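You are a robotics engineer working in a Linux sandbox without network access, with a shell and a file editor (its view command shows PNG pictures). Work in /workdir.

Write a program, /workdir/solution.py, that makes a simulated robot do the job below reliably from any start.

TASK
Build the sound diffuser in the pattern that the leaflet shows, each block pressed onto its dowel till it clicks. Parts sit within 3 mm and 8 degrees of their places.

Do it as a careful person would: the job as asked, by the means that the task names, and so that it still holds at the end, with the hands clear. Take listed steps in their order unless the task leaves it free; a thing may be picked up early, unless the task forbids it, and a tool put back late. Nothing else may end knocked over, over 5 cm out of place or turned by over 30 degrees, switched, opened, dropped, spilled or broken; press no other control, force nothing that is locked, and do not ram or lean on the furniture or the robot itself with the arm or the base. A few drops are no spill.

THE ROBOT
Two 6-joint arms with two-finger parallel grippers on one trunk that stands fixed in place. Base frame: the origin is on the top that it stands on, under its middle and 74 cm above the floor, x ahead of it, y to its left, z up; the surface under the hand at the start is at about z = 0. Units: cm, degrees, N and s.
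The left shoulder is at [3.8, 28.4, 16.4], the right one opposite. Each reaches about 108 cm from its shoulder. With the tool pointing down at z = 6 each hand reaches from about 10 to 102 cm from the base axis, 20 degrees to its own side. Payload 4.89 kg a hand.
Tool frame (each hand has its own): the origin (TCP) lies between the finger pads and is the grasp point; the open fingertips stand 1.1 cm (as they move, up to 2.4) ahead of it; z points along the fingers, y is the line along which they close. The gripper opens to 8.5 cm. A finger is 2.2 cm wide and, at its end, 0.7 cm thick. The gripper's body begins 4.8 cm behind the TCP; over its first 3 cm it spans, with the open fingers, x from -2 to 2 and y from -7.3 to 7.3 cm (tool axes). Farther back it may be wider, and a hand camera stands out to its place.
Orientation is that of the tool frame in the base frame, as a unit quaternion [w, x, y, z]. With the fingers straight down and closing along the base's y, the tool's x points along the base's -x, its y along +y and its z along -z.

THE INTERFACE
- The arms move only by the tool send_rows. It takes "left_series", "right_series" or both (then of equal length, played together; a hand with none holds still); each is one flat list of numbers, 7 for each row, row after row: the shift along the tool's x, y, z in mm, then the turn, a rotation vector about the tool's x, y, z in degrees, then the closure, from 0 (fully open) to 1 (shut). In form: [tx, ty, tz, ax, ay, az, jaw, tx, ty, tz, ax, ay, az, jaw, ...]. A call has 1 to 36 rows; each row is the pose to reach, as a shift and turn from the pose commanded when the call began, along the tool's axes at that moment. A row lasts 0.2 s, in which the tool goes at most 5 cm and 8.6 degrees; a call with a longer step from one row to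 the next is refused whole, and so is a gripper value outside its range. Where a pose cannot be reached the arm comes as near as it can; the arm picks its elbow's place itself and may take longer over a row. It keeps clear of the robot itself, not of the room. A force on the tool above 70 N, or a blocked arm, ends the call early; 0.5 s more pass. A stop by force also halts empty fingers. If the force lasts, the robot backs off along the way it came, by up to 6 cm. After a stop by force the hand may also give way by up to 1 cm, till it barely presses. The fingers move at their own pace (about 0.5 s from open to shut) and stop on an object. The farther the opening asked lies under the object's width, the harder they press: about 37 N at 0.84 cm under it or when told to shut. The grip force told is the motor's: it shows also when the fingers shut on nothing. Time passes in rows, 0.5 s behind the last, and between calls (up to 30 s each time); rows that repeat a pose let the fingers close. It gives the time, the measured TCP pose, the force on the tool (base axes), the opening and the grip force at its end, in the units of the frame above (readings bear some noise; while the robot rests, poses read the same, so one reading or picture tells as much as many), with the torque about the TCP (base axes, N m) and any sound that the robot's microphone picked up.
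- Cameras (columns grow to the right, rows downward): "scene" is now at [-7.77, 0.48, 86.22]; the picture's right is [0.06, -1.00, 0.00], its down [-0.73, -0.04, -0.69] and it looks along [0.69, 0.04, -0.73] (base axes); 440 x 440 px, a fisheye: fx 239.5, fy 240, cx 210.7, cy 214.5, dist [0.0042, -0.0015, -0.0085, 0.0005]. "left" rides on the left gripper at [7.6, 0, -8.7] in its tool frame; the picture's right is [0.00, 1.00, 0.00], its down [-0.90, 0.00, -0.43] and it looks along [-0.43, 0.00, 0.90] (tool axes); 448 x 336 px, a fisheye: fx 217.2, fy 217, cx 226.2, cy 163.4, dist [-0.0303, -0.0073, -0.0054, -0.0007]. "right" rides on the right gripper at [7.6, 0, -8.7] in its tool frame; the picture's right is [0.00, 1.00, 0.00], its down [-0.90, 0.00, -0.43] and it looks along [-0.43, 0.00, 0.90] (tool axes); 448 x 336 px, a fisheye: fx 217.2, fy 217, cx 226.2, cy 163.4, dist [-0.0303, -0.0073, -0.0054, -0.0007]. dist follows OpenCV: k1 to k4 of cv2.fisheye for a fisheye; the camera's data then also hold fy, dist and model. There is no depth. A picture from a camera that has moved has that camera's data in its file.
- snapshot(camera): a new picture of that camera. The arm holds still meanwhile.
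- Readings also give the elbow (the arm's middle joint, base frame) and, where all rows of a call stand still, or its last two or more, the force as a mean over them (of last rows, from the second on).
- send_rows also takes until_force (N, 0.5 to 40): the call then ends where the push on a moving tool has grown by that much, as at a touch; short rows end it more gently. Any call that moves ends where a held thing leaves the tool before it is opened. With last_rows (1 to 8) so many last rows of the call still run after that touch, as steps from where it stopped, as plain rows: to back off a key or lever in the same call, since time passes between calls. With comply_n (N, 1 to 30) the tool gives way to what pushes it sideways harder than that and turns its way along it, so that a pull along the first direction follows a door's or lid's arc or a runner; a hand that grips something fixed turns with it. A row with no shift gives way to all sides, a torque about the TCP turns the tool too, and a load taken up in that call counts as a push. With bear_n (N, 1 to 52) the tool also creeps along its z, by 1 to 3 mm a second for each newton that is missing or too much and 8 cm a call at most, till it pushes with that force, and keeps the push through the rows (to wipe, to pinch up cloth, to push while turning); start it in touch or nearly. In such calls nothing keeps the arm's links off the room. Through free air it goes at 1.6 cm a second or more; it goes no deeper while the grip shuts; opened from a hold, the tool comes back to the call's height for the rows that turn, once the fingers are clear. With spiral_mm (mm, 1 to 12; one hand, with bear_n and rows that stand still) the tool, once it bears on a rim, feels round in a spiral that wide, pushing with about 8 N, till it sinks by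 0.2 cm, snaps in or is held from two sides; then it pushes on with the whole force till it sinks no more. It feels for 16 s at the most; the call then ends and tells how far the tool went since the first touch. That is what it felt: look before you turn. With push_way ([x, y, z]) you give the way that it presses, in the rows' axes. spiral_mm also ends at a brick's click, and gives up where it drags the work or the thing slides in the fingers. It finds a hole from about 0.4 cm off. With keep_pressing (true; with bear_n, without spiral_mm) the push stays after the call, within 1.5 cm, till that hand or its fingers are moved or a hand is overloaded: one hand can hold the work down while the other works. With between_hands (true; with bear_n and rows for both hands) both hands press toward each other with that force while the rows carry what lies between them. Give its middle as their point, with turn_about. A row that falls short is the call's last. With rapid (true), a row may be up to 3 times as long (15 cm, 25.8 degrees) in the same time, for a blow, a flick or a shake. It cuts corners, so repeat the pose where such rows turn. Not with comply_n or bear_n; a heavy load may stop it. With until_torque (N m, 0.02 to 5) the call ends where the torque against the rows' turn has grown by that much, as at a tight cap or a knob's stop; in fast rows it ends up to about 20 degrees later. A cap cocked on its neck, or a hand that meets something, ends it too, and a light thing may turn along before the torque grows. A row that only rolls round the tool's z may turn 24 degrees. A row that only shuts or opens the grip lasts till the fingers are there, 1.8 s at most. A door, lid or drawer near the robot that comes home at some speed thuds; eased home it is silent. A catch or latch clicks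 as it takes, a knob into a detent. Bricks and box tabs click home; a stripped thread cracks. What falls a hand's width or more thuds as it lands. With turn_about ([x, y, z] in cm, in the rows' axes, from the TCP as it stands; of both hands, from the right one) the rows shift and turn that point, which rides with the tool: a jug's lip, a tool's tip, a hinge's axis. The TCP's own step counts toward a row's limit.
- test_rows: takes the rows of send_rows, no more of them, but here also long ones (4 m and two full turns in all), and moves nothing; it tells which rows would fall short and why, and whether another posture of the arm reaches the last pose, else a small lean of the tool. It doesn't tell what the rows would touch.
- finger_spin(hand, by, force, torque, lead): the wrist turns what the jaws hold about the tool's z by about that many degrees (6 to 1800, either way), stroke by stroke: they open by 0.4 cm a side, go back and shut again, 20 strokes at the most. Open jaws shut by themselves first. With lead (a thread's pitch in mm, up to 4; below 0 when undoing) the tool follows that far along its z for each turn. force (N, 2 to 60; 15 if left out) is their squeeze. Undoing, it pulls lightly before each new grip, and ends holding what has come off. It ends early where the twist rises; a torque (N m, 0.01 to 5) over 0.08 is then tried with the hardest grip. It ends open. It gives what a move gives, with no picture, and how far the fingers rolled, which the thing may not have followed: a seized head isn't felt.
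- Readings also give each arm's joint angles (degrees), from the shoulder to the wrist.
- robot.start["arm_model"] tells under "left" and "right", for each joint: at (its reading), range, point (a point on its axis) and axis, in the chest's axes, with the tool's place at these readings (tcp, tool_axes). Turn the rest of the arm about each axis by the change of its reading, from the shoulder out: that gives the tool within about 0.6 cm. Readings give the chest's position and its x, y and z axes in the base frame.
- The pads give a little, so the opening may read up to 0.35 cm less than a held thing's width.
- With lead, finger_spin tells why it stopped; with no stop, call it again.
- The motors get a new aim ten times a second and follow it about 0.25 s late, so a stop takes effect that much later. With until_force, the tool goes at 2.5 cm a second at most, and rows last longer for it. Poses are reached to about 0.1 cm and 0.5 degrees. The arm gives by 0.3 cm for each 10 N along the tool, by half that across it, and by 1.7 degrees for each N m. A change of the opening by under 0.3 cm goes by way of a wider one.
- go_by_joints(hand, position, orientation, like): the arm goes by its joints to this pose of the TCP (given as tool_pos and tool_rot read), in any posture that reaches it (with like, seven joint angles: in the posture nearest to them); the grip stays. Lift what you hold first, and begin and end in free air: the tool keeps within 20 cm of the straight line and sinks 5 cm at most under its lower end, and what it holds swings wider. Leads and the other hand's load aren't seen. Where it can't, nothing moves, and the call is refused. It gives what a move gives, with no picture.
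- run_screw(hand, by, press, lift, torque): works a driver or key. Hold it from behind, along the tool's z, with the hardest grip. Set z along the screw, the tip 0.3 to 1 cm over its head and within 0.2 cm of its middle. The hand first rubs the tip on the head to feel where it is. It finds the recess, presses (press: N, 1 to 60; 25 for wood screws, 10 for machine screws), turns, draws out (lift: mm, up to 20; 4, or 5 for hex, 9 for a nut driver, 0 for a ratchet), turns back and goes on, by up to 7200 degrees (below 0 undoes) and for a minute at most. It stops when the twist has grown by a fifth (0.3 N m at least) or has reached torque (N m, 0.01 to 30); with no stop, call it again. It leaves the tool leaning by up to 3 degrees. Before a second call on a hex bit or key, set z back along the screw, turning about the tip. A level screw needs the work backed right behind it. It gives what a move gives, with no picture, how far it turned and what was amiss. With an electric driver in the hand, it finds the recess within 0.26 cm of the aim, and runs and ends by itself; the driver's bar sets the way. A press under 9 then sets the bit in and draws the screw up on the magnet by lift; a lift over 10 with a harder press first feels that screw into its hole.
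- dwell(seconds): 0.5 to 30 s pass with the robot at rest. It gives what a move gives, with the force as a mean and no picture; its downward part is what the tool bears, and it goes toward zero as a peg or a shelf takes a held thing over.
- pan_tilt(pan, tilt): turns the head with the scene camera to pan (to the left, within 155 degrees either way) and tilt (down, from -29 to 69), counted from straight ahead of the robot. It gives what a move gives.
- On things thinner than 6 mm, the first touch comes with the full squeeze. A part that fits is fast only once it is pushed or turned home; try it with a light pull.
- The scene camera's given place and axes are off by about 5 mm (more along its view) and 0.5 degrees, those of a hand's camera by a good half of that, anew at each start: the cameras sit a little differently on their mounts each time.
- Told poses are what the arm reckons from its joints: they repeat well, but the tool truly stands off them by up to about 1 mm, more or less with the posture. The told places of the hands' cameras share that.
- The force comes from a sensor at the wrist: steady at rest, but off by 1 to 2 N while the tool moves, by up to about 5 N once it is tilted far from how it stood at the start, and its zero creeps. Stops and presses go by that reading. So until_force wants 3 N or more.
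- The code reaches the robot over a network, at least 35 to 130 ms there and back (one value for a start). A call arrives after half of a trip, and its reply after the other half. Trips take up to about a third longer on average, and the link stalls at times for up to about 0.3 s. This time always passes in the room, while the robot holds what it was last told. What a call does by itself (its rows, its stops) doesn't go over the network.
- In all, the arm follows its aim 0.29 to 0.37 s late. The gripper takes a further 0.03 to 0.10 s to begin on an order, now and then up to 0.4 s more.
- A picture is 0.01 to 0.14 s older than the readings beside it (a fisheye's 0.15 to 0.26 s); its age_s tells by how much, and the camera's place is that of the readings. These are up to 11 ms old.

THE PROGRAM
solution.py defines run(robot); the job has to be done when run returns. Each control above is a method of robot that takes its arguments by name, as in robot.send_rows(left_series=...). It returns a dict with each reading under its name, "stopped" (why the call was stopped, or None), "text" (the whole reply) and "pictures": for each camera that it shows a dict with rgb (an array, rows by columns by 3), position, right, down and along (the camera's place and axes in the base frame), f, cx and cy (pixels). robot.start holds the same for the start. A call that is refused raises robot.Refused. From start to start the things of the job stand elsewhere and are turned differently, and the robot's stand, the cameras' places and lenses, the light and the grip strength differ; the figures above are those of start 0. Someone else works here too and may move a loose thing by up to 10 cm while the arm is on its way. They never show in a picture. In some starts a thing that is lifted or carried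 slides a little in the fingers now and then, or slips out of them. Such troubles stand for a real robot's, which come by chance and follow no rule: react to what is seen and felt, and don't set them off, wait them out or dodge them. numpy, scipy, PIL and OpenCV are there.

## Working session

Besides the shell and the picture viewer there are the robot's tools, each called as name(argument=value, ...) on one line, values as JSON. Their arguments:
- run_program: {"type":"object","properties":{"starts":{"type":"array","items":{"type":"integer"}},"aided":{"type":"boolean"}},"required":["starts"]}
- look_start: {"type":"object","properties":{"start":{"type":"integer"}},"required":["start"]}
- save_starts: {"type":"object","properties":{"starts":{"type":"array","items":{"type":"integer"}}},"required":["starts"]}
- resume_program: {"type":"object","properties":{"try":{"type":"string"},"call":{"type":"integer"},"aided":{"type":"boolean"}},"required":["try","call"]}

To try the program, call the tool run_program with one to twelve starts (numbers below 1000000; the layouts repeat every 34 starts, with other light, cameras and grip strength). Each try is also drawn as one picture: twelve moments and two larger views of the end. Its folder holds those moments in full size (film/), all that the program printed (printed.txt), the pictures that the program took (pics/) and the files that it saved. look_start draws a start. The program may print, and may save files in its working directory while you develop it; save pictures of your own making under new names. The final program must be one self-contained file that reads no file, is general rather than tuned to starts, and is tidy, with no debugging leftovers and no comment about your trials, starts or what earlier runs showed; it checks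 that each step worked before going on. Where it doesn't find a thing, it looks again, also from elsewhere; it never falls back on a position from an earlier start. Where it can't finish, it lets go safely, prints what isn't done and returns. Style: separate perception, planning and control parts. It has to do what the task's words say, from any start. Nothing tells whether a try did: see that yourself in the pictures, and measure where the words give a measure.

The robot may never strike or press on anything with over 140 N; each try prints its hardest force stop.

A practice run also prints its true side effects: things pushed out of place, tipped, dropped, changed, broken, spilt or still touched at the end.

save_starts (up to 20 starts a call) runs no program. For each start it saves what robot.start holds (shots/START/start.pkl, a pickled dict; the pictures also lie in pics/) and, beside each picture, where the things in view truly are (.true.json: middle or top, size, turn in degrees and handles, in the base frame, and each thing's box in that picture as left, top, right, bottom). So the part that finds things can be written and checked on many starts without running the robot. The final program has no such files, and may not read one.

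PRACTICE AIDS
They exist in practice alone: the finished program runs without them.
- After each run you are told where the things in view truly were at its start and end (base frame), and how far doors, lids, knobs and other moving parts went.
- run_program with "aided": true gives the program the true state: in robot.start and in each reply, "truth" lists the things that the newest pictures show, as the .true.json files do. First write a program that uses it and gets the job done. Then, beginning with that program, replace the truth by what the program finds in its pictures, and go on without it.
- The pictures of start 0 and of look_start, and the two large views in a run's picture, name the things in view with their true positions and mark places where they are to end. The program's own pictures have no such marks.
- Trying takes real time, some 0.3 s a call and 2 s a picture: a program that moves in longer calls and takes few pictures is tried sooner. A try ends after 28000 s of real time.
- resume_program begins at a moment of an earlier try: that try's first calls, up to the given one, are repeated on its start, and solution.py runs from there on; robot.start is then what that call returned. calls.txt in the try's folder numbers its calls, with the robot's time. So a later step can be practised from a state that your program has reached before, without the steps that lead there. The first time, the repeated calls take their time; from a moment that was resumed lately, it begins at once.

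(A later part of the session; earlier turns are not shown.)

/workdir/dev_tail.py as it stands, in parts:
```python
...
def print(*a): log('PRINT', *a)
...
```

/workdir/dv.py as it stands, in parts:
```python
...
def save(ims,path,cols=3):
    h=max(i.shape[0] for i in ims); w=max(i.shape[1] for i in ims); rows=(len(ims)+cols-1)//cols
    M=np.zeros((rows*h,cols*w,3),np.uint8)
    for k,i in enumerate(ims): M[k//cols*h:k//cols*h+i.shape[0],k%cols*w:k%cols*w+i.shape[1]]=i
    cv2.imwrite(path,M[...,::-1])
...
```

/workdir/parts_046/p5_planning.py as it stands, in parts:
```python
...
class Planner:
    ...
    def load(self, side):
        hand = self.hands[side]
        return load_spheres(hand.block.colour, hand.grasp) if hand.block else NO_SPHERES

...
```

run_program(starts=[35,624,625,626,627,628,629,630,631,632,633,634])

```text
start 35: the program ran to its end; ended at 752 s after 368 calls; force stops 0; side effects: none; picture: runs/046_start35/film.png
truly, at the start (base frame, cm): diffuser frame middle [23.7, -7.4, 1.6], turned 41.0 degrees; diffuser block middle [32.6, 26.9, 2.6], turned 60.0 degrees; diffuser block middle [37.8, -35.2, 2.6], turned 1.0 degrees; diffuser block middle [26.9, 38.3, 2.1], turned -3.0 degrees; diffuser block middle [40.1, 27.2, 5.1], turned 56.0 degrees; diffuser block middle [26.6, 19.7, 5.1], turned -175.0 degrees; diffuser block middle [29.5, -27.0, 3.9], turned 31.0 degrees; diffuser block middle [45.4, 2.5, 2.3], turned 3.0 degrees; diffuser block middle [42.6, -27.2, 6.4], turned 131.0 degrees; diffuser block middle [19.5, 14.0, 6.4], turned -95.0 degrees; diffuser block middle [44.6, -39.7, 6.4], turned 125.0 degrees; diffuser leaflet middle [62.5, -10.6, 13.3], turned -91.0 degrees; block board middle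 [32.9, -38.8, 0.6], turned -92.0 degrees; block board middle [33.5, 22.5, 0.6], turned -90.0 degrees
truly, at the end (base frame, cm): diffuser frame middle [23.5, -7.6, 1.6], turned 40.0 degrees; diffuser block middle [23.3, -3.7, 3.5], turned 41.0 degrees; diffuser block middle [22.3, -16.9, 3.5], turned -49.0 degrees; diffuser block middle [22.8, -10.3, 3.5], turned -140.0 degrees; diffuser block middle [29.4, -10.8, 4.8], turned -49.0 degrees; diffuser block middle [25.8, -13.9, 6.0], turned 40.0 degrees; diffuser block middle [26.3, -7.2, 6.0], turned -49.0 degrees; diffuser block middle [26.9, -0.6, 6.0], turned -50.0 degrees; diffuser block middle [29.9, -4.2, 4.8], turned 131.0 degrees; diffuser block middle [16.1, -9.8, 4.8], turned -49.0 degrees; diffuser block middle [33.0, -7.8, 7.3], turned 130.0 degrees; diffuser block middle [19.2, -13.3, 7.3], turned -140.0 degrees; diffuser block middle [19.7, -6.7, 7.3], turned -139.0 degrees
truly, parts that move: film viewer take-up reel turns from 0 (shut) to 360 (open) degrees: 0 at the start, 0 to 0 on the way, 0 at the end
All twelve blocks have clicked home.

start 624: the program ran to its end; ended at 789 s after 396 calls; force stops 0; side effects: none; picture: runs/046_start624/film.png
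truly, at the start (base frame, cm): diffuser frame middle [36.6, -4.4, 1.6], turned -174.0 degrees; diffuser block middle [13.6, 10.7, 1.5], turned 41.0 degrees; diffuser block middle [45.6, -43.4, 2.6], turned 0.0 degrees; diffuser block middle [24.6, 43.5, 2.1], turned -4.0 degrees; diffuser block middle [30.1, -35.0, 3.9], turned 115.0 degrees; diffuser block middle [21.8, 10.8, 4.6], turned 137.0 degrees; diffuser block middle [33.1, -50.7, 2.3], turned 128.0 degrees; diffuser block middle [36.7, 35.1, 5.1], turned 82.0 degrees; diffuser block middle [18.4, -32.3, 3.9], turned 99.0 degrees; diffuser block middle [25.1, 35.0, 3.9], turned 100.0 degrees; diffuser block middle [22.8, -21.1, 6.4], turned -138.0 degrees; diffuser block middle [51.8, 26.2, 5.3], turned -1.0 degrees; diffuser block middle [42.0, -22.4, 6.4], turned 124.0 degrees; diffuser leaflet middle [61.4, -1.2, 13.3], turned -92.0 degrees; block board middle [33.5, 27.5, 0.6], turned -90.0 degrees; block board middle [32.0, -31.8, 0.6], turned -87.0 degrees
truly, at the end (base frame, cm): diffuser frame middle [36.3, -4.3, 1.6], turned -174.0 degrees; diffuser block middle [42.6, 2.7, 3.5], turned 6.0 degrees; diffuser block middle [34.3, -7.7, 3.5], turned 6.0 degrees; diffuser block middle [38.5, -2.5, 3.5], turned 6.0 degrees; diffuser block middle [29.1, -3.5, 4.8], turned -174.0 degrees; diffuser block middle [33.8, -3.0, 6.0], turned 6.0 degrees; diffuser block middle [29.6, -8.2, 6.0], turned -84.0 degrees; diffuser block middle [38.0, 2.2, 6.0], turned 6.0 degrees; diffuser block middle [33.3, 1.7, 4.8], turned -173.0 degrees; diffuser block middle [43.6, -6.7, 4.8], turned 97.0 degrees; diffuser block middle [43.1, -2.0, 7.3], turned -173.0 degrees; diffuser block middle [28.6, 1.2, 7.3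], turned -174.0 degrees; diffuser block middle [39.0, -7.2, 7.3], turned 96.0 degrees
truly, parts that move: film viewer take-up reel turns from 0 (shut) to 360 (open) degrees: 0 at the start, 0 to 0 on the way, 0 at the end; gear table second top drawer slides from 0 (shut) to 400 (open) mm: 0 at the start, 0 to 0 on the way, 0 at the end
Trying again: the right hand didn't arrive: None
Trying again: the left hand didn't arrive: stopped in row 7 (left hand): the held thing left the tool; the commanded pose is now the measured one
The blue block has slipped out of the left hand.
The blue block has slipped out of the right hand.
Trying again: the right hand didn't arrive: stopped in row 2 (right hand): the held thing left the tool; the commanded pose is now the measured one
All twelve blocks have clicked home.

start 625: the program ran to its end; ended at 795 s after 388 calls; force stops 0; side effects: none; picture: runs/046_start625/film.png
truly, at the start (base frame, cm): diffuser frame middle [32.9, 4.1, 1.6], turned 169.0 degrees; diffuser block middle [57.3, 40.4, 1.5], turned 169.0 degrees; diffuser block middle [57.4, -24.1, 1.5], turned -158.0 degrees; diffuser block middle [38.2, 22.6, 2.6], turned 131.0 degrees; diffuser block middle [28.4, -37.5, 3.9], turned -104.0 degrees; diffuser block middle [45.0, 29.2, 5.1], turned -134.0 degrees; diffuser block middle [49.1, -43.3, 2.3], turned -161.0 degrees; diffuser block middle [47.2, 52.3, 2.3], turned -95.0 degrees; diffuser block middle [49.7, -3.8, 2.8], turned -169.0 degrees; diffuser block middle [22.9, 40.2, 3.9], turned 160.0 degrees; diffuser block middle [37.9, -34.7, 6.4], turned -175.0 degrees; diffuser block middle [23.0, 25.6, 6.4], turned -122.0 degrees; diffuser block middle [47.9, -19.4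, 6.4], turned -153.0 degrees; diffuser leaflet middle [68.1, 5.0, 13.3], turned -90.0 degrees; block board middle [37.5, -24.6, 0.6], turned -87.0 degrees; block board middle [34.3, 36.6, 0.6], turned -105.0 degrees
truly, at the end (base frame, cm): diffuser frame middle [32.8, 4.1, 1.6], turned 169.0 degrees; diffuser block middle [29.9, 1.5, 3.5], turned -10.0 degrees; diffuser block middle [35.4, 5.2, 3.5], turned 169.0 degrees; diffuser block middle [40.9, 9.0, 3.5], turned 79.0 degrees; diffuser block middle [26.1, 7.0, 4.8], turned -101.0 degrees; diffuser block middle [36.2, 9.9, 6.0], turned 170.0 degrees; diffuser block middle [25.3, 2.3, 6.0], turned 170.0 degrees; diffuser block middle [30.8, 6.1, 6.0], turned 79.0 degrees; diffuser block middle [39.1, -0.2, 4.8], turned 80.0 degrees; diffuser block middle [31.6, 10.7, 4.8], turned 79.0 degrees; diffuser block middle [34.5, 0.6, 7.3], turned 170.0 degrees; diffuser block middle [27.0, 11.6, 7.3], turned 170.0 degrees; diffuser block middle [40.0, 4.4, 7.3], turned 170.0 degrees
truly, parts that move: film viewer take-up reel turns from 0 (shut) to 360 (open) degrees: 0 at the start, 0 to 0 on the way, 0 at the end
The block at (1, 0) has popped off its catch.
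Trying again: the left hand didn't arrive: stopped in row 7 (left hand): the held thing left the tool; the commanded pose is now the measured one
The black block has slipped out of the left hand.
All twelve blocks have clicked home.

start 626: the program ran to its end; ended at 731 s after 367 calls; force stops 0; side effects: none; picture: runs/046_start626/film.png
truly, at the start (base frame, cm): diffuser frame middle [36.9, -16.2, 1.6], turned -178.0 degrees; diffuser block middle [23.4, 14.7, 2.6], turned 162.0 degrees; diffuser block middle [34.2, -34.6, 2.6], turned 33.0 degrees; diffuser block middle [44.4, 26.9, 2.6], turned 12.0 degrees; diffuser block middle [18.6, -28.3, 2.8], turned 65.0 degrees; diffuser block middle [32.1, 11.6, 5.1], turned -33.0 degrees; diffuser block middle [57.7, -51.9, 4.0], turned -27.0 degrees; diffuser block middle [57.5, 26.7, 4.0], turned -114.0 degrees; diffuser block middle [43.0, -62.1, 2.3], turned 19.0 degrees; diffuser block middle [38.3, 2.0, 3.5], turned 125.0 degrees; diffuser block middle [47.1, -31.4, 6.4], turned -161.0 degrees; diffuser block middle [23.7, 25.5, 6.4], turned -26.0 degrees; diffuser block middle [36.7, -49.4, 6.4], turned 10.0 degrees; block board middle [38.5, -43.5, 0.6], turned -90.0 degrees; diffuser leaflet middle [65.6, -24.5, 13.3], turned -91.0 degrees; block board middle [37.6, 17.4, 0.6], turned -90.0 degrees
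truly, at the end (base frame, cm): diffuser frame middle [36.7, -16.2, 1.6], turned -178.0 degrees; diffuser block middle [39.0, -14.6, 3.5], turned -178.0 degrees; diffuser block middle [34.4, -19.4, 3.5], turned -88.0 degrees; diffuser block middle [43.5, -9.7, 3.5], turned 2.0 degrees; diffuser block middle [29.6, -14.9, 4.8], turned 2.0 degrees; diffuser block middle [29.7, -19.6, 6.0], turned -88.0 degrees; diffuser block middle [34.3, -14.7, 6.0], turned 2.0 degrees; diffuser block middle [38.8, -9.9, 6.0], turned 2.0 degrees; diffuser block middle [43.8, -19.1, 4.8], turned 2.0 degrees; diffuser block middle [34.1, -10.0, 4.8], turned 92.0 degrees; diffuser block middle [39.1, -19.3, 7.3], turned -178.0 degrees; diffuser block middle [29.4, -10.2, 7.3], turned 2.0 degrees; diffuser block middle [43.7, -14.4, 7.3], turned 2.0 degrees
truly, parts that move: film viewer take-up reel turns from 0 (shut) to 360 (open) degrees: 0 at the start, 0 to 0 on the way, 0 at the end
Trying again: the left hand didn't arrive: stopped in row 16 (left hand): the held thing left the tool; the commanded pose is now the measured one
The blue block has slipped out of the left hand.
Trying again: the right hand didn't arrive: stopped in row 9 (right hand): the held thing left the tool; the commanded pose is now the measured one
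The blue block has slipped out of the right hand.
All twelve blocks have clicked home.

start 627: the program ran to its end; ended at 791 s after 383 calls; force stops 0; side effects: none; picture: runs/046_start627/film.png
truly, at the start (base frame, cm): diffuser frame middle [31.4, -0.7, 1.6], turned -111.0 degrees; diffuser block middle [20.8, 19.9, 2.1], turned 15.0 degrees; diffuser block middle [50.4, -6.7, 1.5], turned 179.0 degrees; diffuser block middle [31.5, 36.9, 2.6], turned -151.0 degrees; diffuser block middle [25.9, -32.7, 3.9], turned -48.0 degrees; diffuser block middle [62.0, 30.5, 2.3], turned -99.0 degrees; diffuser block middle [32.5, -41.4, 5.1], turned 40.0 degrees; diffuser block middle [40.8, 35.2, 5.1], turned -150.0 degrees; diffuser block middle [36.1, -33.4, 3.9], turned 157.0 degrees; diffuser block middle [30.2, 23.7, 3.9], turned 77.0 degrees; diffuser block middle [57.6, -28.8, 5.3], turned -66.0 degrees; diffuser block middle [14.8, 29.9, 2.3], turned 96.0 degrees; diffuser block middle [48.4, -22.7, 6.4], turned 137.0 degrees; block board middle [38.5, 32.5, 0.6], turned -90.0 degrees; block board middle [38.1, -30.6, 0.6], turned -91.0 degrees; diffuser leaflet middle [67.1, -1.2, 13.3], turned -90.0 degrees
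truly, at the end (base frame, cm): diffuser frame middle [31.3, -0.8, 1.6], turned -111.0 degrees; diffuser block middle [33.4, -4.1, 3.5], turned -111.0 degrees; diffuser block middle [30.7, 2.0, 3.5], turned 159.0 degrees; diffuser block middle [28.0, 8.1, 3.5], turned -111.0 degrees; diffuser block middle [27.3, -6.8, 4.8], turned -111.0 degrees; diffuser block middle [29.0, -2.4, 6.0], turned -111.0 degrees; diffuser block middle [31.7, -8.5, 6.0], turned 69.0 degrees; diffuser block middle [26.3, 3.7, 6.0], turned 159.0 degrees; diffuser block middle [24.6, -0.7, 4.8], turned -111.0 degrees; diffuser block middle [36.8, 4.7, 4.8], turned 159.0 degrees; diffuser block middle [32.4, 6.4, 7.3], turned -21.0 degrees; diffuser block middle [22.9, -5.1, 7.3], turned -111.0 degrees; diffuser block middle [35.1, 0.3, 7.3], turned 159.0 degrees
truly, parts that move: film viewer take-up reel turns from 0 (shut) to 360 (open) degrees: 0 at the start, 0 to 0 on the way, 0 at the end
The block at (1, 3) has popped off its catch.
Trying again: the blue block wasn't grasped
All twelve blocks have clicked home.

start 628: the program ran to its end; ended at 853 s after 420 calls; force stops 0; side effects: none; picture: runs/046_start628/film.png
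truly, at the start (base frame, cm): diffuser frame middle [37.6, -6.6, 1.6], turned -91.0 degrees; diffuser block middle [27.6, 17.3, 2.6], turned -166.0 degrees; diffuser block middle [33.7, -29.6, 2.6], turned 95.0 degrees; diffuser block middle [19.3, 18.2, 1.5], turned 115.0 degrees; diffuser block middle [36.6, -43.2, 3.9], turned -56.0 degrees; diffuser block middle [44.2, 23.1, 5.1], turned -34.0 degrees; diffuser block middle [22.1, -17.0, 4.0], turned -20.0 degrees; diffuser block middle [46.3, 42.6, 2.3], turned -80.0 degrees; diffuser block middle [50.5, -49.3, 3.9], turned -151.0 degrees; diffuser block middle [20.3, 27.1, 3.3], turned 70.0 degrees; diffuser block middle [33.2, -19.6, 4.0], turned -91.0 degrees; diffuser block middle [34.3, 9.4, 6.4], turned -180.0 degrees; diffuser block middle [63.3, -31.2, 2.3], turned 13.0 degrees; diffuser leaflet middle [65.2, -6.4, 13.3], turned -89.0 degrees; block board middle [38.5, 22.5, 0.6], turned -90.0 degrees; block board middle [38.5, -38.5, 0.6], turned -90.0 degrees
truly, at the end (base frame, cm): diffuser frame middle [37.6, -6.6, 1.6], turned -91.0 degrees; diffuser block middle [31.5, 0.6, 3.5], turned -91.0 degrees; diffuser block middle [40.7, -9.0, 3.5], turned 88.0 degrees; diffuser block middle [36.1, -4.2, 3.5], turned 89.0 degrees; diffuser block middle [35.9, -13.6, 4.8], turned -91.0 degrees; diffuser block middle [31.4, -4.1, 6.0], turned -1.0 degrees; diffuser block middle [40.6, -13.7, 6.0], turned -91.0 degrees; diffuser block middle [36.0, -8.9, 6.0], turned -1.0 degrees; diffuser block middle [31.3, -8.8, 4.8], turned -92.0 degrees; diffuser block middle [40.9, 0.4, 4.8], turned 89.0 degrees; diffuser block middle [40.8, -4.3, 7.3], turned -91.0 degrees; diffuser block middle [36.2,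 0.5, 7.3], turned -91.0 degrees; diffuser block middle [31.2, -13.5, 7.3], turned -1.0 degrees
truly, parts that move: film viewer take-up reel turns from 0 (shut) to 360 (open) degrees: 0 at the start, 0 to 0 on the way, 0 at the end
The block at (1, 3) has popped off its catch.
The block at (0, 0) has popped off its catch.
All twelve blocks have clicked home.

start 629: the program ran to its end; ended at 684 s after 345 calls; force stops 0; side effects: none; picture: runs/046_start629/film.png
truly, at the start (base frame, cm): diffuser frame middle [33.4, 2.7, 1.6], turned -103.0 degrees; diffuser block middle [23.3, 21.2, 2.6], turned -122.0 degrees; diffuser block middle [34.8, -33.0, 2.6], turned 91.0 degrees; diffuser block middle [50.3, 45.5, 2.6], turned 121.0 degrees; diffuser block middle [27.4, -39.7, 3.9], turned -161.0 degrees; diffuser block middle [25.0, 41.6, 5.1], turned 139.0 degrees; diffuser block middle [31.2, -15.7, 5.1], turned 72.0 degrees; diffuser block middle [19.5, 32.2, 4.4], turned 25.0 degrees; diffuser block middle [23.6, -14.8, 3.9], turned 175.0 degrees; diffuser block middle [51.9, 37.2, 3.9], turned -109.0 degrees; diffuser block middle [49.4, -11.2, 5.3], turned -164.0 degrees; diffuser block middle [29.7, 53.5, 2.3], turned -156.0 degrees; diffuser block middle [38.3, -14.9, 6.4], turned 169.0 degrees; diffuser leaflet middle [66.7, 7.8, 13.3], turned -91.0 degrees; block board middle [38.5, 32.5, 0.6], turned -90.0 degrees; block board middle [38.5, -28.5, 0.6], turned -90.0 degrees
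truly, at the end (base frame, cm): diffuser frame middle [33.3, 2.7, 1.6], turned -103.0 degrees; diffuser block middle [32.3, 5.3, 3.5], turned -103.0 degrees; diffuser block middle [35.8, -0.3, 3.5], turned 167.0 degrees; diffuser block middle [28.8, 11.0, 3.5], turned -12.0 degrees; diffuser block middle [26.7, 1.8, 4.8], turned -13.0 degrees; diffuser block middle [27.7, 6.4, 6.0], turned 77.0 degrees; diffuser block middle [34.8, -4.9, 6.0], turned 77.0 degrees; diffuser block middle [31.2, 0.8, 6.0], turned -13.0 degrees; diffuser block middle [30.2, -3.8, 4.8], turned 78.0 degrees; diffuser block middle [37.9, 8.9, 4.8], turned -103.0 degrees; diffuser block middle [36.9, 4.3, 7.3], turned 167.0 degrees; diffuser block middle [25.6, -2.8, 7.3], turned -13.0 degrees; diffuser block middle [33.3, 9.9, 7.3], turned 167.0 degrees
truly, parts that move: film viewer take-up reel turns from 0 (shut) to 360 (open) degrees: 0 at the start, 0 to 0 on the way, 0 at the end
Trying again: the cream block isn't where it was
All twelve blocks have clicked home.

start 630: the program ran to its end; ended at 807 s after 392 calls; force stops 0; side effects: none; picture: runs/046_start630/film.png
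truly, at the start (base frame, cm): diffuser frame middle [31.1, 5.3, 1.6], turned 87.0 degrees; diffuser block middle [30.6, 40.0, 2.6], turned -170.0 degrees; diffuser block middle [50.7, -14.9, 2.6], turned -174.0 degrees; diffuser block middle [19.7, 27.5, 1.5], turned 54.0 degrees; diffuser block middle [42.5, -29.3, 3.9], turned 98.0 degrees; diffuser block middle [42.3, 24.7, 5.1], turned 39.0 degrees; diffuser block middle [45.7, -2.9, 4.0], turned 112.0 degrees; diffuser block middle [46.4, 55.6, 2.3], turned -33.0 degrees; diffuser block middle [20.9, -23.0, 3.4], turned 9.0 degrees; diffuser block middle [49.1, 14.3, 2.8], turned -173.0 degrees; diffuser block middle [15.2, -31.3, 2.3], turned 170.0 degrees; diffuser block middle [23.0, 45.3, 6.4], turned 143.0 degrees; diffuser block middle [57.1, -22.8, 5.3], turned 0.0 degrees; diffuser leaflet middle [65.8, 7.6, 13.3], turned -89.0 degrees; block board middle [38.5, -23.5, 0.6], turned -90.0 degrees; block board middle [38.2, 36.9, 0.6], turned -89.0 degrees
truly, at the end (base frame, cm): diffuser frame middle [31.0, 5.3, 1.6], turned 88.0 degrees; diffuser block middle [28.0, 7.8, 3.5], turned -92.0 degrees; diffuser block middle [37.0, -2.0, 3.5], turned -93.0 degrees; diffuser block middle [27.6, -1.6, 4.8], turned 88.0 degrees; diffuser block middle [37.2, 2.7, 6.0], turned -2.0 degrees; diffuser block middle [28.2, 12.5, 6.0], turned -2.0 degrees; diffuser block middle [32.7, 7.6, 6.0], turned -2.0 degrees; diffuser block middle [32.9, 12.3, 4.8], turned 177.0 degrees; diffuser block middle [37.4, 7.4, 4.8], turned 177.0 degrees; diffuser block middle [27.8, 3.1, 7.3], turned -92.0 degrees; diffuser block middle [37.6, 12.1, 7.3], turned 88.0 degrees; diffuser block middle [32.3, -1.8, 7.3], turned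 -92.0 degrees
truly, parts that move: film viewer take-up reel turns from 0 (shut) to 360 (open) degrees: 0 at the start, 0 to 0 on the way, 0 at the end
All twelve blocks have clicked home.

start 631: the program ran to its end; ended at 741 s after 360 calls; force stops 0; side effects: none; picture: runs/046_start631/film.png
truly, at the start (base frame, cm): diffuser frame middle [28.9, -4.2, 1.6], turned 25.0 degrees; diffuser block middle [19.3, 14.5, 1.5], turned -158.0 degrees; diffuser block middle [23.0, -24.0, 2.6], turned -118.0 degrees; diffuser block middle [56.5, 31.9, 2.1], turned -56.0 degrees; diffuser block middle [32.5, -42.0, 3.9], turned 91.0 degrees; diffuser block middle [39.3, 14.0, 5.1], turned -143.0 degrees; diffuser block middle [28.1, -33.0, 5.1], turned -53.0 degrees; diffuser block middle [49.0, 19.4, 5.1], turned 36.0 degrees; diffuser block middle [39.6, -51.1, 3.3], turned -76.0 degrees; diffuser block middle [37.8, 41.4, 3.9], turned -150.0 degrees; diffuser block middle [45.5, -31.7, 6.4], turned -10.0 degrees; diffuser block middle [29.9, 48.0, 2.3], turned -12.0 degrees; diffuser block middle [43.4, -40.5, 6.4], turned 35.0 degrees; block board middle [37.0, -34.6, 0.6], turned -90.0 degrees; diffuser leaflet middle [66.8, -7.5, 13.3], turned -88.0 degrees; block board middle [38.5, 27.5, 0.6], turned -90.0 degrees
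truly, at the end (base frame, cm): diffuser frame middle [28.7, -4.2, 1.6], turned 25.0 degrees; diffuser block middle [27.3, -6.6, 3.5], turned -156.0 degrees; diffuser block middle [25.0, -12.9, 3.5], turned -155.0 degrees; diffuser block middle [29.6, -0.4, 3.5], turned -65.0 degrees; diffuser block middle [33.5, -8.9, 4.8], turned 115.0 degrees; diffuser block middle [33.8, 1.6, 6.0], turned -66.0 degrees; diffuser block middle [31.5, -4.7, 6.0], turned -65.0 degrees; diffuser block middle [29.2, -10.9, 6.0], turned 25.0 degrees; diffuser block middle [35.8, -2.7, 4.8], turned 25.0 degrees; diffuser block middle [21.0, -4.3, 4.8], turned 25.0 degrees; diffuser block middle [23.0, -8.6, 7.3], turned 25.0 degrees; diffuser block middle [25.3, -2.4, 7.3], turned -65.0 degrees; diffuser block middle [37.8, -7.0, 7.3], turned 115.0 degrees
truly, parts that move: film viewer take-up reel turns from 0 (shut) to 360 (open) degrees: 0 at the start, 0 to 0 on the way, 0 at the end
Trying again: the cream block wasn't grasped
Trying again: the right hand didn't arrive: stopped in row 7 (right hand): the held thing left the tool; the commanded pose is now the measured one
The black block has slipped out of the right hand.
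All twelve blocks have clicked home.

start 632: the program ran to its end; ended at 937 s after 463 calls; force stops 0; side effects: none; picture: runs/046_start632/film.png
truly, at the start (base frame, cm): diffuser frame middle [34.8, -15.9, 1.6], turned -85.0 degrees; diffuser block middle [25.8, 28.4, 2.6], turned -100.0 degrees; diffuser block middle [17.7, -8.4, 1.5], turned -161.0 degrees; diffuser block middle [40.1, 20.4, 2.6], turned -50.0 degrees; diffuser block middle [53.2, -50.3, 2.8], turned 127.0 degrees; diffuser block middle [25.2, 1.2, 4.6], turned 141.0 degrees; diffuser block middle [15.2, -31.1, 4.0], turned -84.0 degrees; diffuser block middle [36.5, 34.6, 4.5], turned -154.0 degrees; diffuser block middle [27.8, -59.9, 3.3], turned -174.0 degrees; diffuser block middle [36.4, 2.4, 3.6], turned -25.0 degrees; diffuser block middle [36.5, -38.6, 6.4], turned 74.0 degrees; diffuser block middle [9.8, 8.3, 2.3], turned 54.0 degrees; diffuser block middle [40.8, -64.5, 2.3], turned -164.0 degrees; diffuser leaflet middle [61.5, -7.5, 13.3], turned -91.0 degrees; block board middle [33.5, -43.5, 0.6], turned -90.0 degrees; block board middle [33.5, 17.5, 0.6], turned -90.0 degrees
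truly, at the end (base frame, cm): diffuser frame middle [34.3, -15.8, 1.6], turned -86.0 degrees; diffuser block middle [32.6, -13.6, 3.5], turned -85.0 degrees; diffuser block middle [37.6, -18.0, 3.5], turned -176.0 degrees; diffuser block middle [27.5, -9.3, 3.5], turned -176.0 degrees; diffuser block middle [33.2, -23.0, 4.8], turned 4.0 degrees; diffuser block middle [27.9, -14.0, 6.0], turned -176.0 degrees; diffuser block middle [37.9, -22.6, 6.0], turned -175.0 degrees; diffuser block middle [32.9, -18.3, 6.0], turned 94.0 degrees; diffuser block middle [28.2, -18.6, 4.8], turned 4.0 degrees; diffuser block middle [36.9, -8.6, 4.8], turned 4.0 degrees; diffuser block middle [32.2, -8.9, 7.3], turned -176.0 degrees; diffuser block middle [37.2, -13.3, 7.3], turned 94.0 degrees; diffuser block middle [28.5, -23.3, 7.3], turned -176.0 degrees
truly, parts that move: film viewer take-up reel turns from 0 (shut) to 360 (open) degrees: 0 at the start, 0 to 0 on the way, 0 at the end; gear table second top drawer slides from 0 (shut) to 400 (open) mm: 0 at the start, 0 to 0 on the way, 0 at the end
Trying again: the right hand didn't arrive: stopped in row 7 (right hand): the held thing left the tool; the commanded pose is now the measured one
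The cream block has slipped out of the right hand.
The blue block has slipped out of the right hand.
Trying again: the right hand didn't arrive: stopped in row 3 (right hand): the held thing left the tool; the commanded pose is now the measured one
The block at (0, 3) has popped off its catch.
Trying again: the black block isn't where it was
Trying again: the spot isn't as it looked
Trying again: the spot isn't as it looked
All twelve blocks have clicked home.

start 633: the program ran to its end; ended at 739 s after 381 calls; force stops 0; side effects: none; picture: runs/046_start633/film.png
truly, at the start (base frame, cm): diffuser frame middle [35.9, 1.6, 1.6], turned -170.0 degrees; diffuser block middle [30.7, 45.8, 2.6], turned -51.0 degrees; diffuser block middle [28.2, -29.8, 2.6], turned 91.0 degrees; diffuser block middle [19.1, 15.5, 1.5], turned 91.0 degrees; diffuser block middle [38.5, -44.9, 3.4], turned 45.0 degrees; diffuser block middle [45.5, 21.8, 5.1], turned 160.0 degrees; diffuser block middle [41.7, -18.0, 5.1], turned -76.0 degrees; diffuser block middle [20.1, 41.2, 4.0], turned 160.0 degrees; diffuser block middle [56.2, -39.4, 3.4], turned 166.0 degrees; diffuser block middle [30.3, 14.4, 2.3], turned -176.0 degrees; diffuser block middle [46.3, -26.6, 6.4], turned -56.0 degrees; diffuser block middle [48.4, 31.2, 6.4], turned 27.0 degrees; diffuser block middle [15.3, -29.1, 2.3], turned -173.0 degrees; diffuser leaflet middle [65.4, -1.8, 13.3], turned -90.0 degrees; block board middle [38.5, -28.5, 0.6], turned -90.0 degrees; block board middle [38.5, 32.5, 0.6], turned -90.0 degrees
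truly, at the end (base frame, cm): diffuser frame middle [35.8, 1.7, 1.6], turned -170.0 degrees; diffuser block middle [37.9, 3.7, 3.5], turned -80.0 degrees; diffuser block middle [41.6, 9.1, 3.5], turned 100.0 degrees; diffuser block middle [34.1, -1.8, 3.5], turned 10.0 degrees; diffuser block middle [28.6, 2.0, 4.8], turned -79.0 degrees; diffuser block middle [37.0, 8.3, 6.0], turned 100.0 degrees; diffuser block middle [29.5, -2.6, 6.0], turned -80.0 degrees; diffuser block middle [33.2, 2.8, 6.0], turned 101.0 degrees; diffuser block middle [43.3, -0.1, 4.8], turned -169.0 degrees; diffuser block middle [32.4, 7.4, 4.8], turned -80.0 degrees; diffuser block middle [42.5, 4.5, 7.3], turned -80.0 degrees; diffuser block middle [38.7, -1.0, 7.3], turned -80.0 degrees; diffuser block middle [27.8, 6.6, 7.3], turned 10.0 degrees
truly, parts that move: film viewer take-up reel turns from 0 (shut) to 360 (open) degrees: 0 at the start, 0 to 0 on the way, 0 at the end
Trying again: the right hand didn't arrive: stopped in row 7 (right hand): the held thing left the tool; the commanded pose is now the measured one
The orange block has slipped out of the right hand.
All twelve blocks have clicked home.

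start 634: the program ran to its end; ended at 682 s after 348 calls; force stops 0; side effects: none; picture: runs/046_start634/film.png
truly, at the start (base frame, cm): diffuser frame middle [26.6, -2.5, 1.6], turned -1.0 degrees; diffuser block middle [28.4, 12.9, 2.6], turned 62.0 degrees; diffuser block middle [23.9, -32.3, 2.6], turned -149.0 degrees; diffuser block middle [22.8, 23.5, 2.6], turned -14.0 degrees; diffuser block middle [24.2, -47.9, 3.9], turned 73.0 degrees; diffuser block middle [37.0, 24.4, 5.1], turned 107.0 degrees; diffuser block middle [45.4, -20.9, 4.0], turned -82.0 degrees; diffuser block middle [36.4, 13.7, 5.1], turned 42.0 degrees; diffuser block middle [38.1, -39.9, 3.9], turned 17.0 degrees; diffuser block middle [56.7, 31.6, 2.3], turned 69.0 degrees; diffuser block middle [47.2, -37.7, 6.4], turned 0.0 degrees; diffuser block middle [50.2, -10.9, 5.3], turned -58.0 degrees; diffuser block middle [40.9, -60.4, 2.3], turned 154.0 degrees; diffuser leaflet middle [66.1, -2.4, 13.3], turned -89.0 degrees; block board middle [36.4, 25.6, 0.6], turned -88.0 degrees; block board middle [37.1, -37.2, 0.6], turned -93.0 degrees
truly, at the end (base frame, cm): diffuser frame middle [26.3, -2.7, 1.6], turned -1.0 degrees; diffuser block middle [28.7, 0.4, 3.5], turned 179.0 degrees; diffuser block middle [23.9, -4.3, 3.5], turned 179.0 degrees; diffuser block middle [19.2, -8.9, 3.5], turned -91.0 degrees; diffuser block middle [28.6, -9.0, 4.8], turned -1.0 degrees; diffuser block middle [28.6, -4.3, 6.0], turned 89.0 degrees; diffuser block middle [23.9, -9.0, 6.0], turned -90.0 degrees; diffuser block middle [33.4, 0.3, 6.0], turned -1.0 degrees; diffuser block middle [33.3, -4.4, 4.8], turned -1.0 degrees; diffuser block middle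 [19.3, 0.5, 4.8], turned 179.0 degrees; diffuser block middle [33.3, -9.1, 7.3], turned -1.0 degrees; diffuser block middle [24.0, 0.4, 7.3], turned 0.0 degrees; diffuser block middle [19.2, -4.2, 7.3], turned 179.0 degrees
truly, parts that move: film viewer take-up reel turns from 0 (shut) to 360 (open) degrees: 0 at the start, 0 to 0 on the way, 0 at the end
Trying again: the frame wasn't where it had been
All twelve blocks have clicked home.
```

View /workdir/runs/046_start630/film.png

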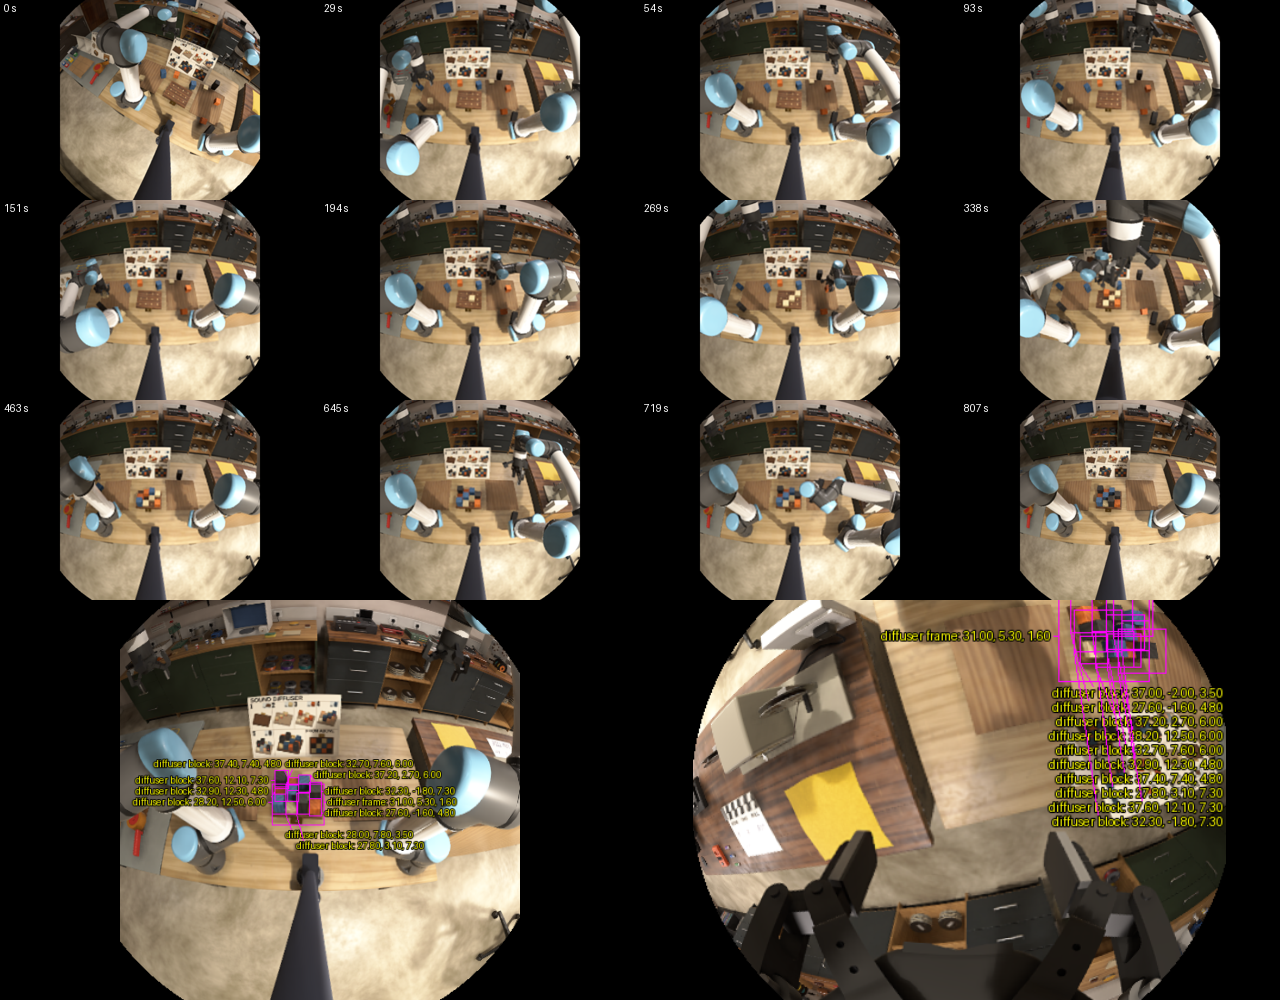

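```bash
cd /workdir; ls runs/046_start630; ls runs/046_start630/pics | tail -30; ls runs/046_start630/film; tail -25 runs/046_start630/calls.txt | cut -c1-220
```

```text
calls.txt
film
film.png
pics
printed.txt
solution.py
351_right.json
351_right.png
361_right.json
361_right.png
367_left.json
367_left.png
374_left.json
374_left.png
377_left.json
377_left.png
388_right.json
388_right.png
390_right.json
390_right.png
396_right.json
396_right.png
400_right.json
400_right.png
408_right.json
408_right.png
414_right.json
414_right.png
416_right.json
416_right.png
425_right.json
425_right.png
431_right.json
431_right.png
433_right.json
433_right.png
00_0s.png
01_29s.png
02_54s.png
03_93s.png
04_151s.png
05_194s.png
06_269s.png
07_338s.png
08_463s.png
09_645s.png
10_719s.png
11_807s.png
368 756.2 s send_rows
369 759.9 s send_rows
370 761.0 s send_rows
371 762.2 s send_rows
372 764.2 s send_rows
373 765.4 s send_rows
374 768.2 s send_rows
375 768.3 s snapshot
376 770.0 s send_rows
377 771.2 s send_rows
378 775.2 s send_rows
379 777.2 s send_rows
380 779.4 s send_rows
381 779.5 s snapshot
382 782.4 s send_rows
383 782.5 s snapshot
384 784.0 s send_rows
385 791.7 s send_rows
386 794.6 s send_rows
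387 797.1 s send_rows
388 798.3 s send_rows
389 799.7 s send_rows
390 801.5 s send_rows
391 802.6 s send_rows
392 806.9 s send_rows
```

```bash
cd /workdir; python3 -c "
from PIL import Image
ims=[Image.open('runs/046_start630/pics/%s_right.png'%n).convert('RGB').resize((896,672),Image.LANCZOS) for n in ('414','431')]
o=Image.new('RGB',(1792,672))
for i,m in enumerate(ims): o.paste(m,(896*i,0))
o.save('v/c630.png')
"
```

```text
(no output)
```

View /workdir/v/c630.png

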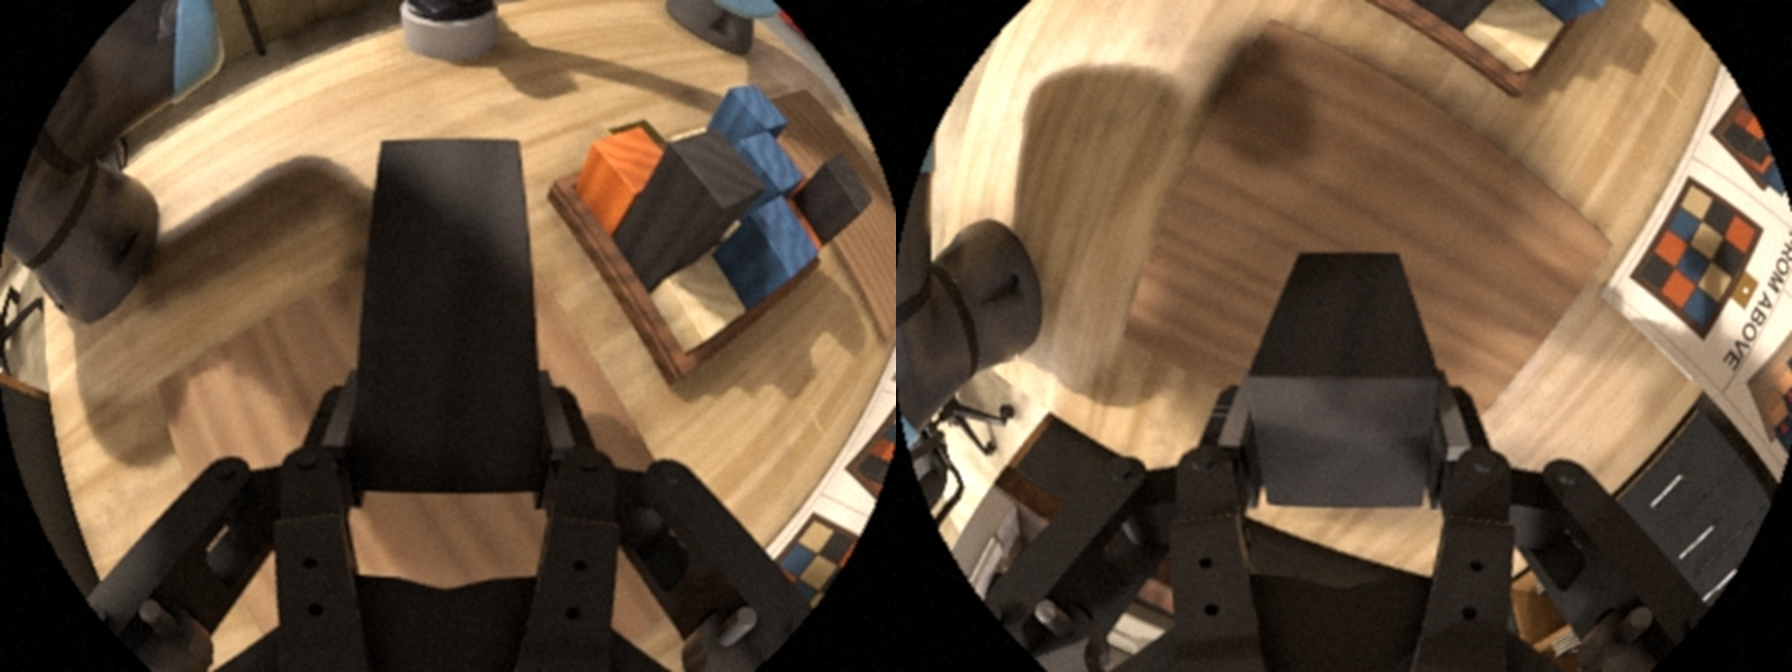

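```bash
cd /workdir; python3 -c "
from PIL import Image
import glob,os,json
fs=sorted(glob.glob('runs/046_start630/pics/*.json'))
sel=[]
for f in fs:
    d=json.load(open(f)); p=d['position']
    if abs(p[0]-32)<16 and abs(p[1]-5)<16 and p[2]<45: sel.append(f[:-5]+'.png')
print([os.path.basename(s) for s in sel])
sel=sel[-6:]
o=Image.new('RGB',(1792,900))
for i,s in enumerate(sel): o.paste(Image.open(s).convert('RGB').resize((597,448),Image.LANCZOS),(597*(i%3),450*(i//3)))
o.save('v/c630b.png')
"
```

```text
['034_left.png', '036_left.png', '054_right.png', '057_right.png', '063_left.png', '065_left.png', '071_left.png', '076_right.png', '079_right.png', '084_right.png', '087_right.png', '105_left.png', '130_right.png', '154_right.png', '173_right.png', '186_left.png', '192_left.png', '194_left.png', '218_left.png', '229_left.png', '236_left.png', '238_left.png', '257_left.png', '313_left.png', '331_left.png', '351_right.png', '400_right.png', '416_right.png', '433_right.png']
```

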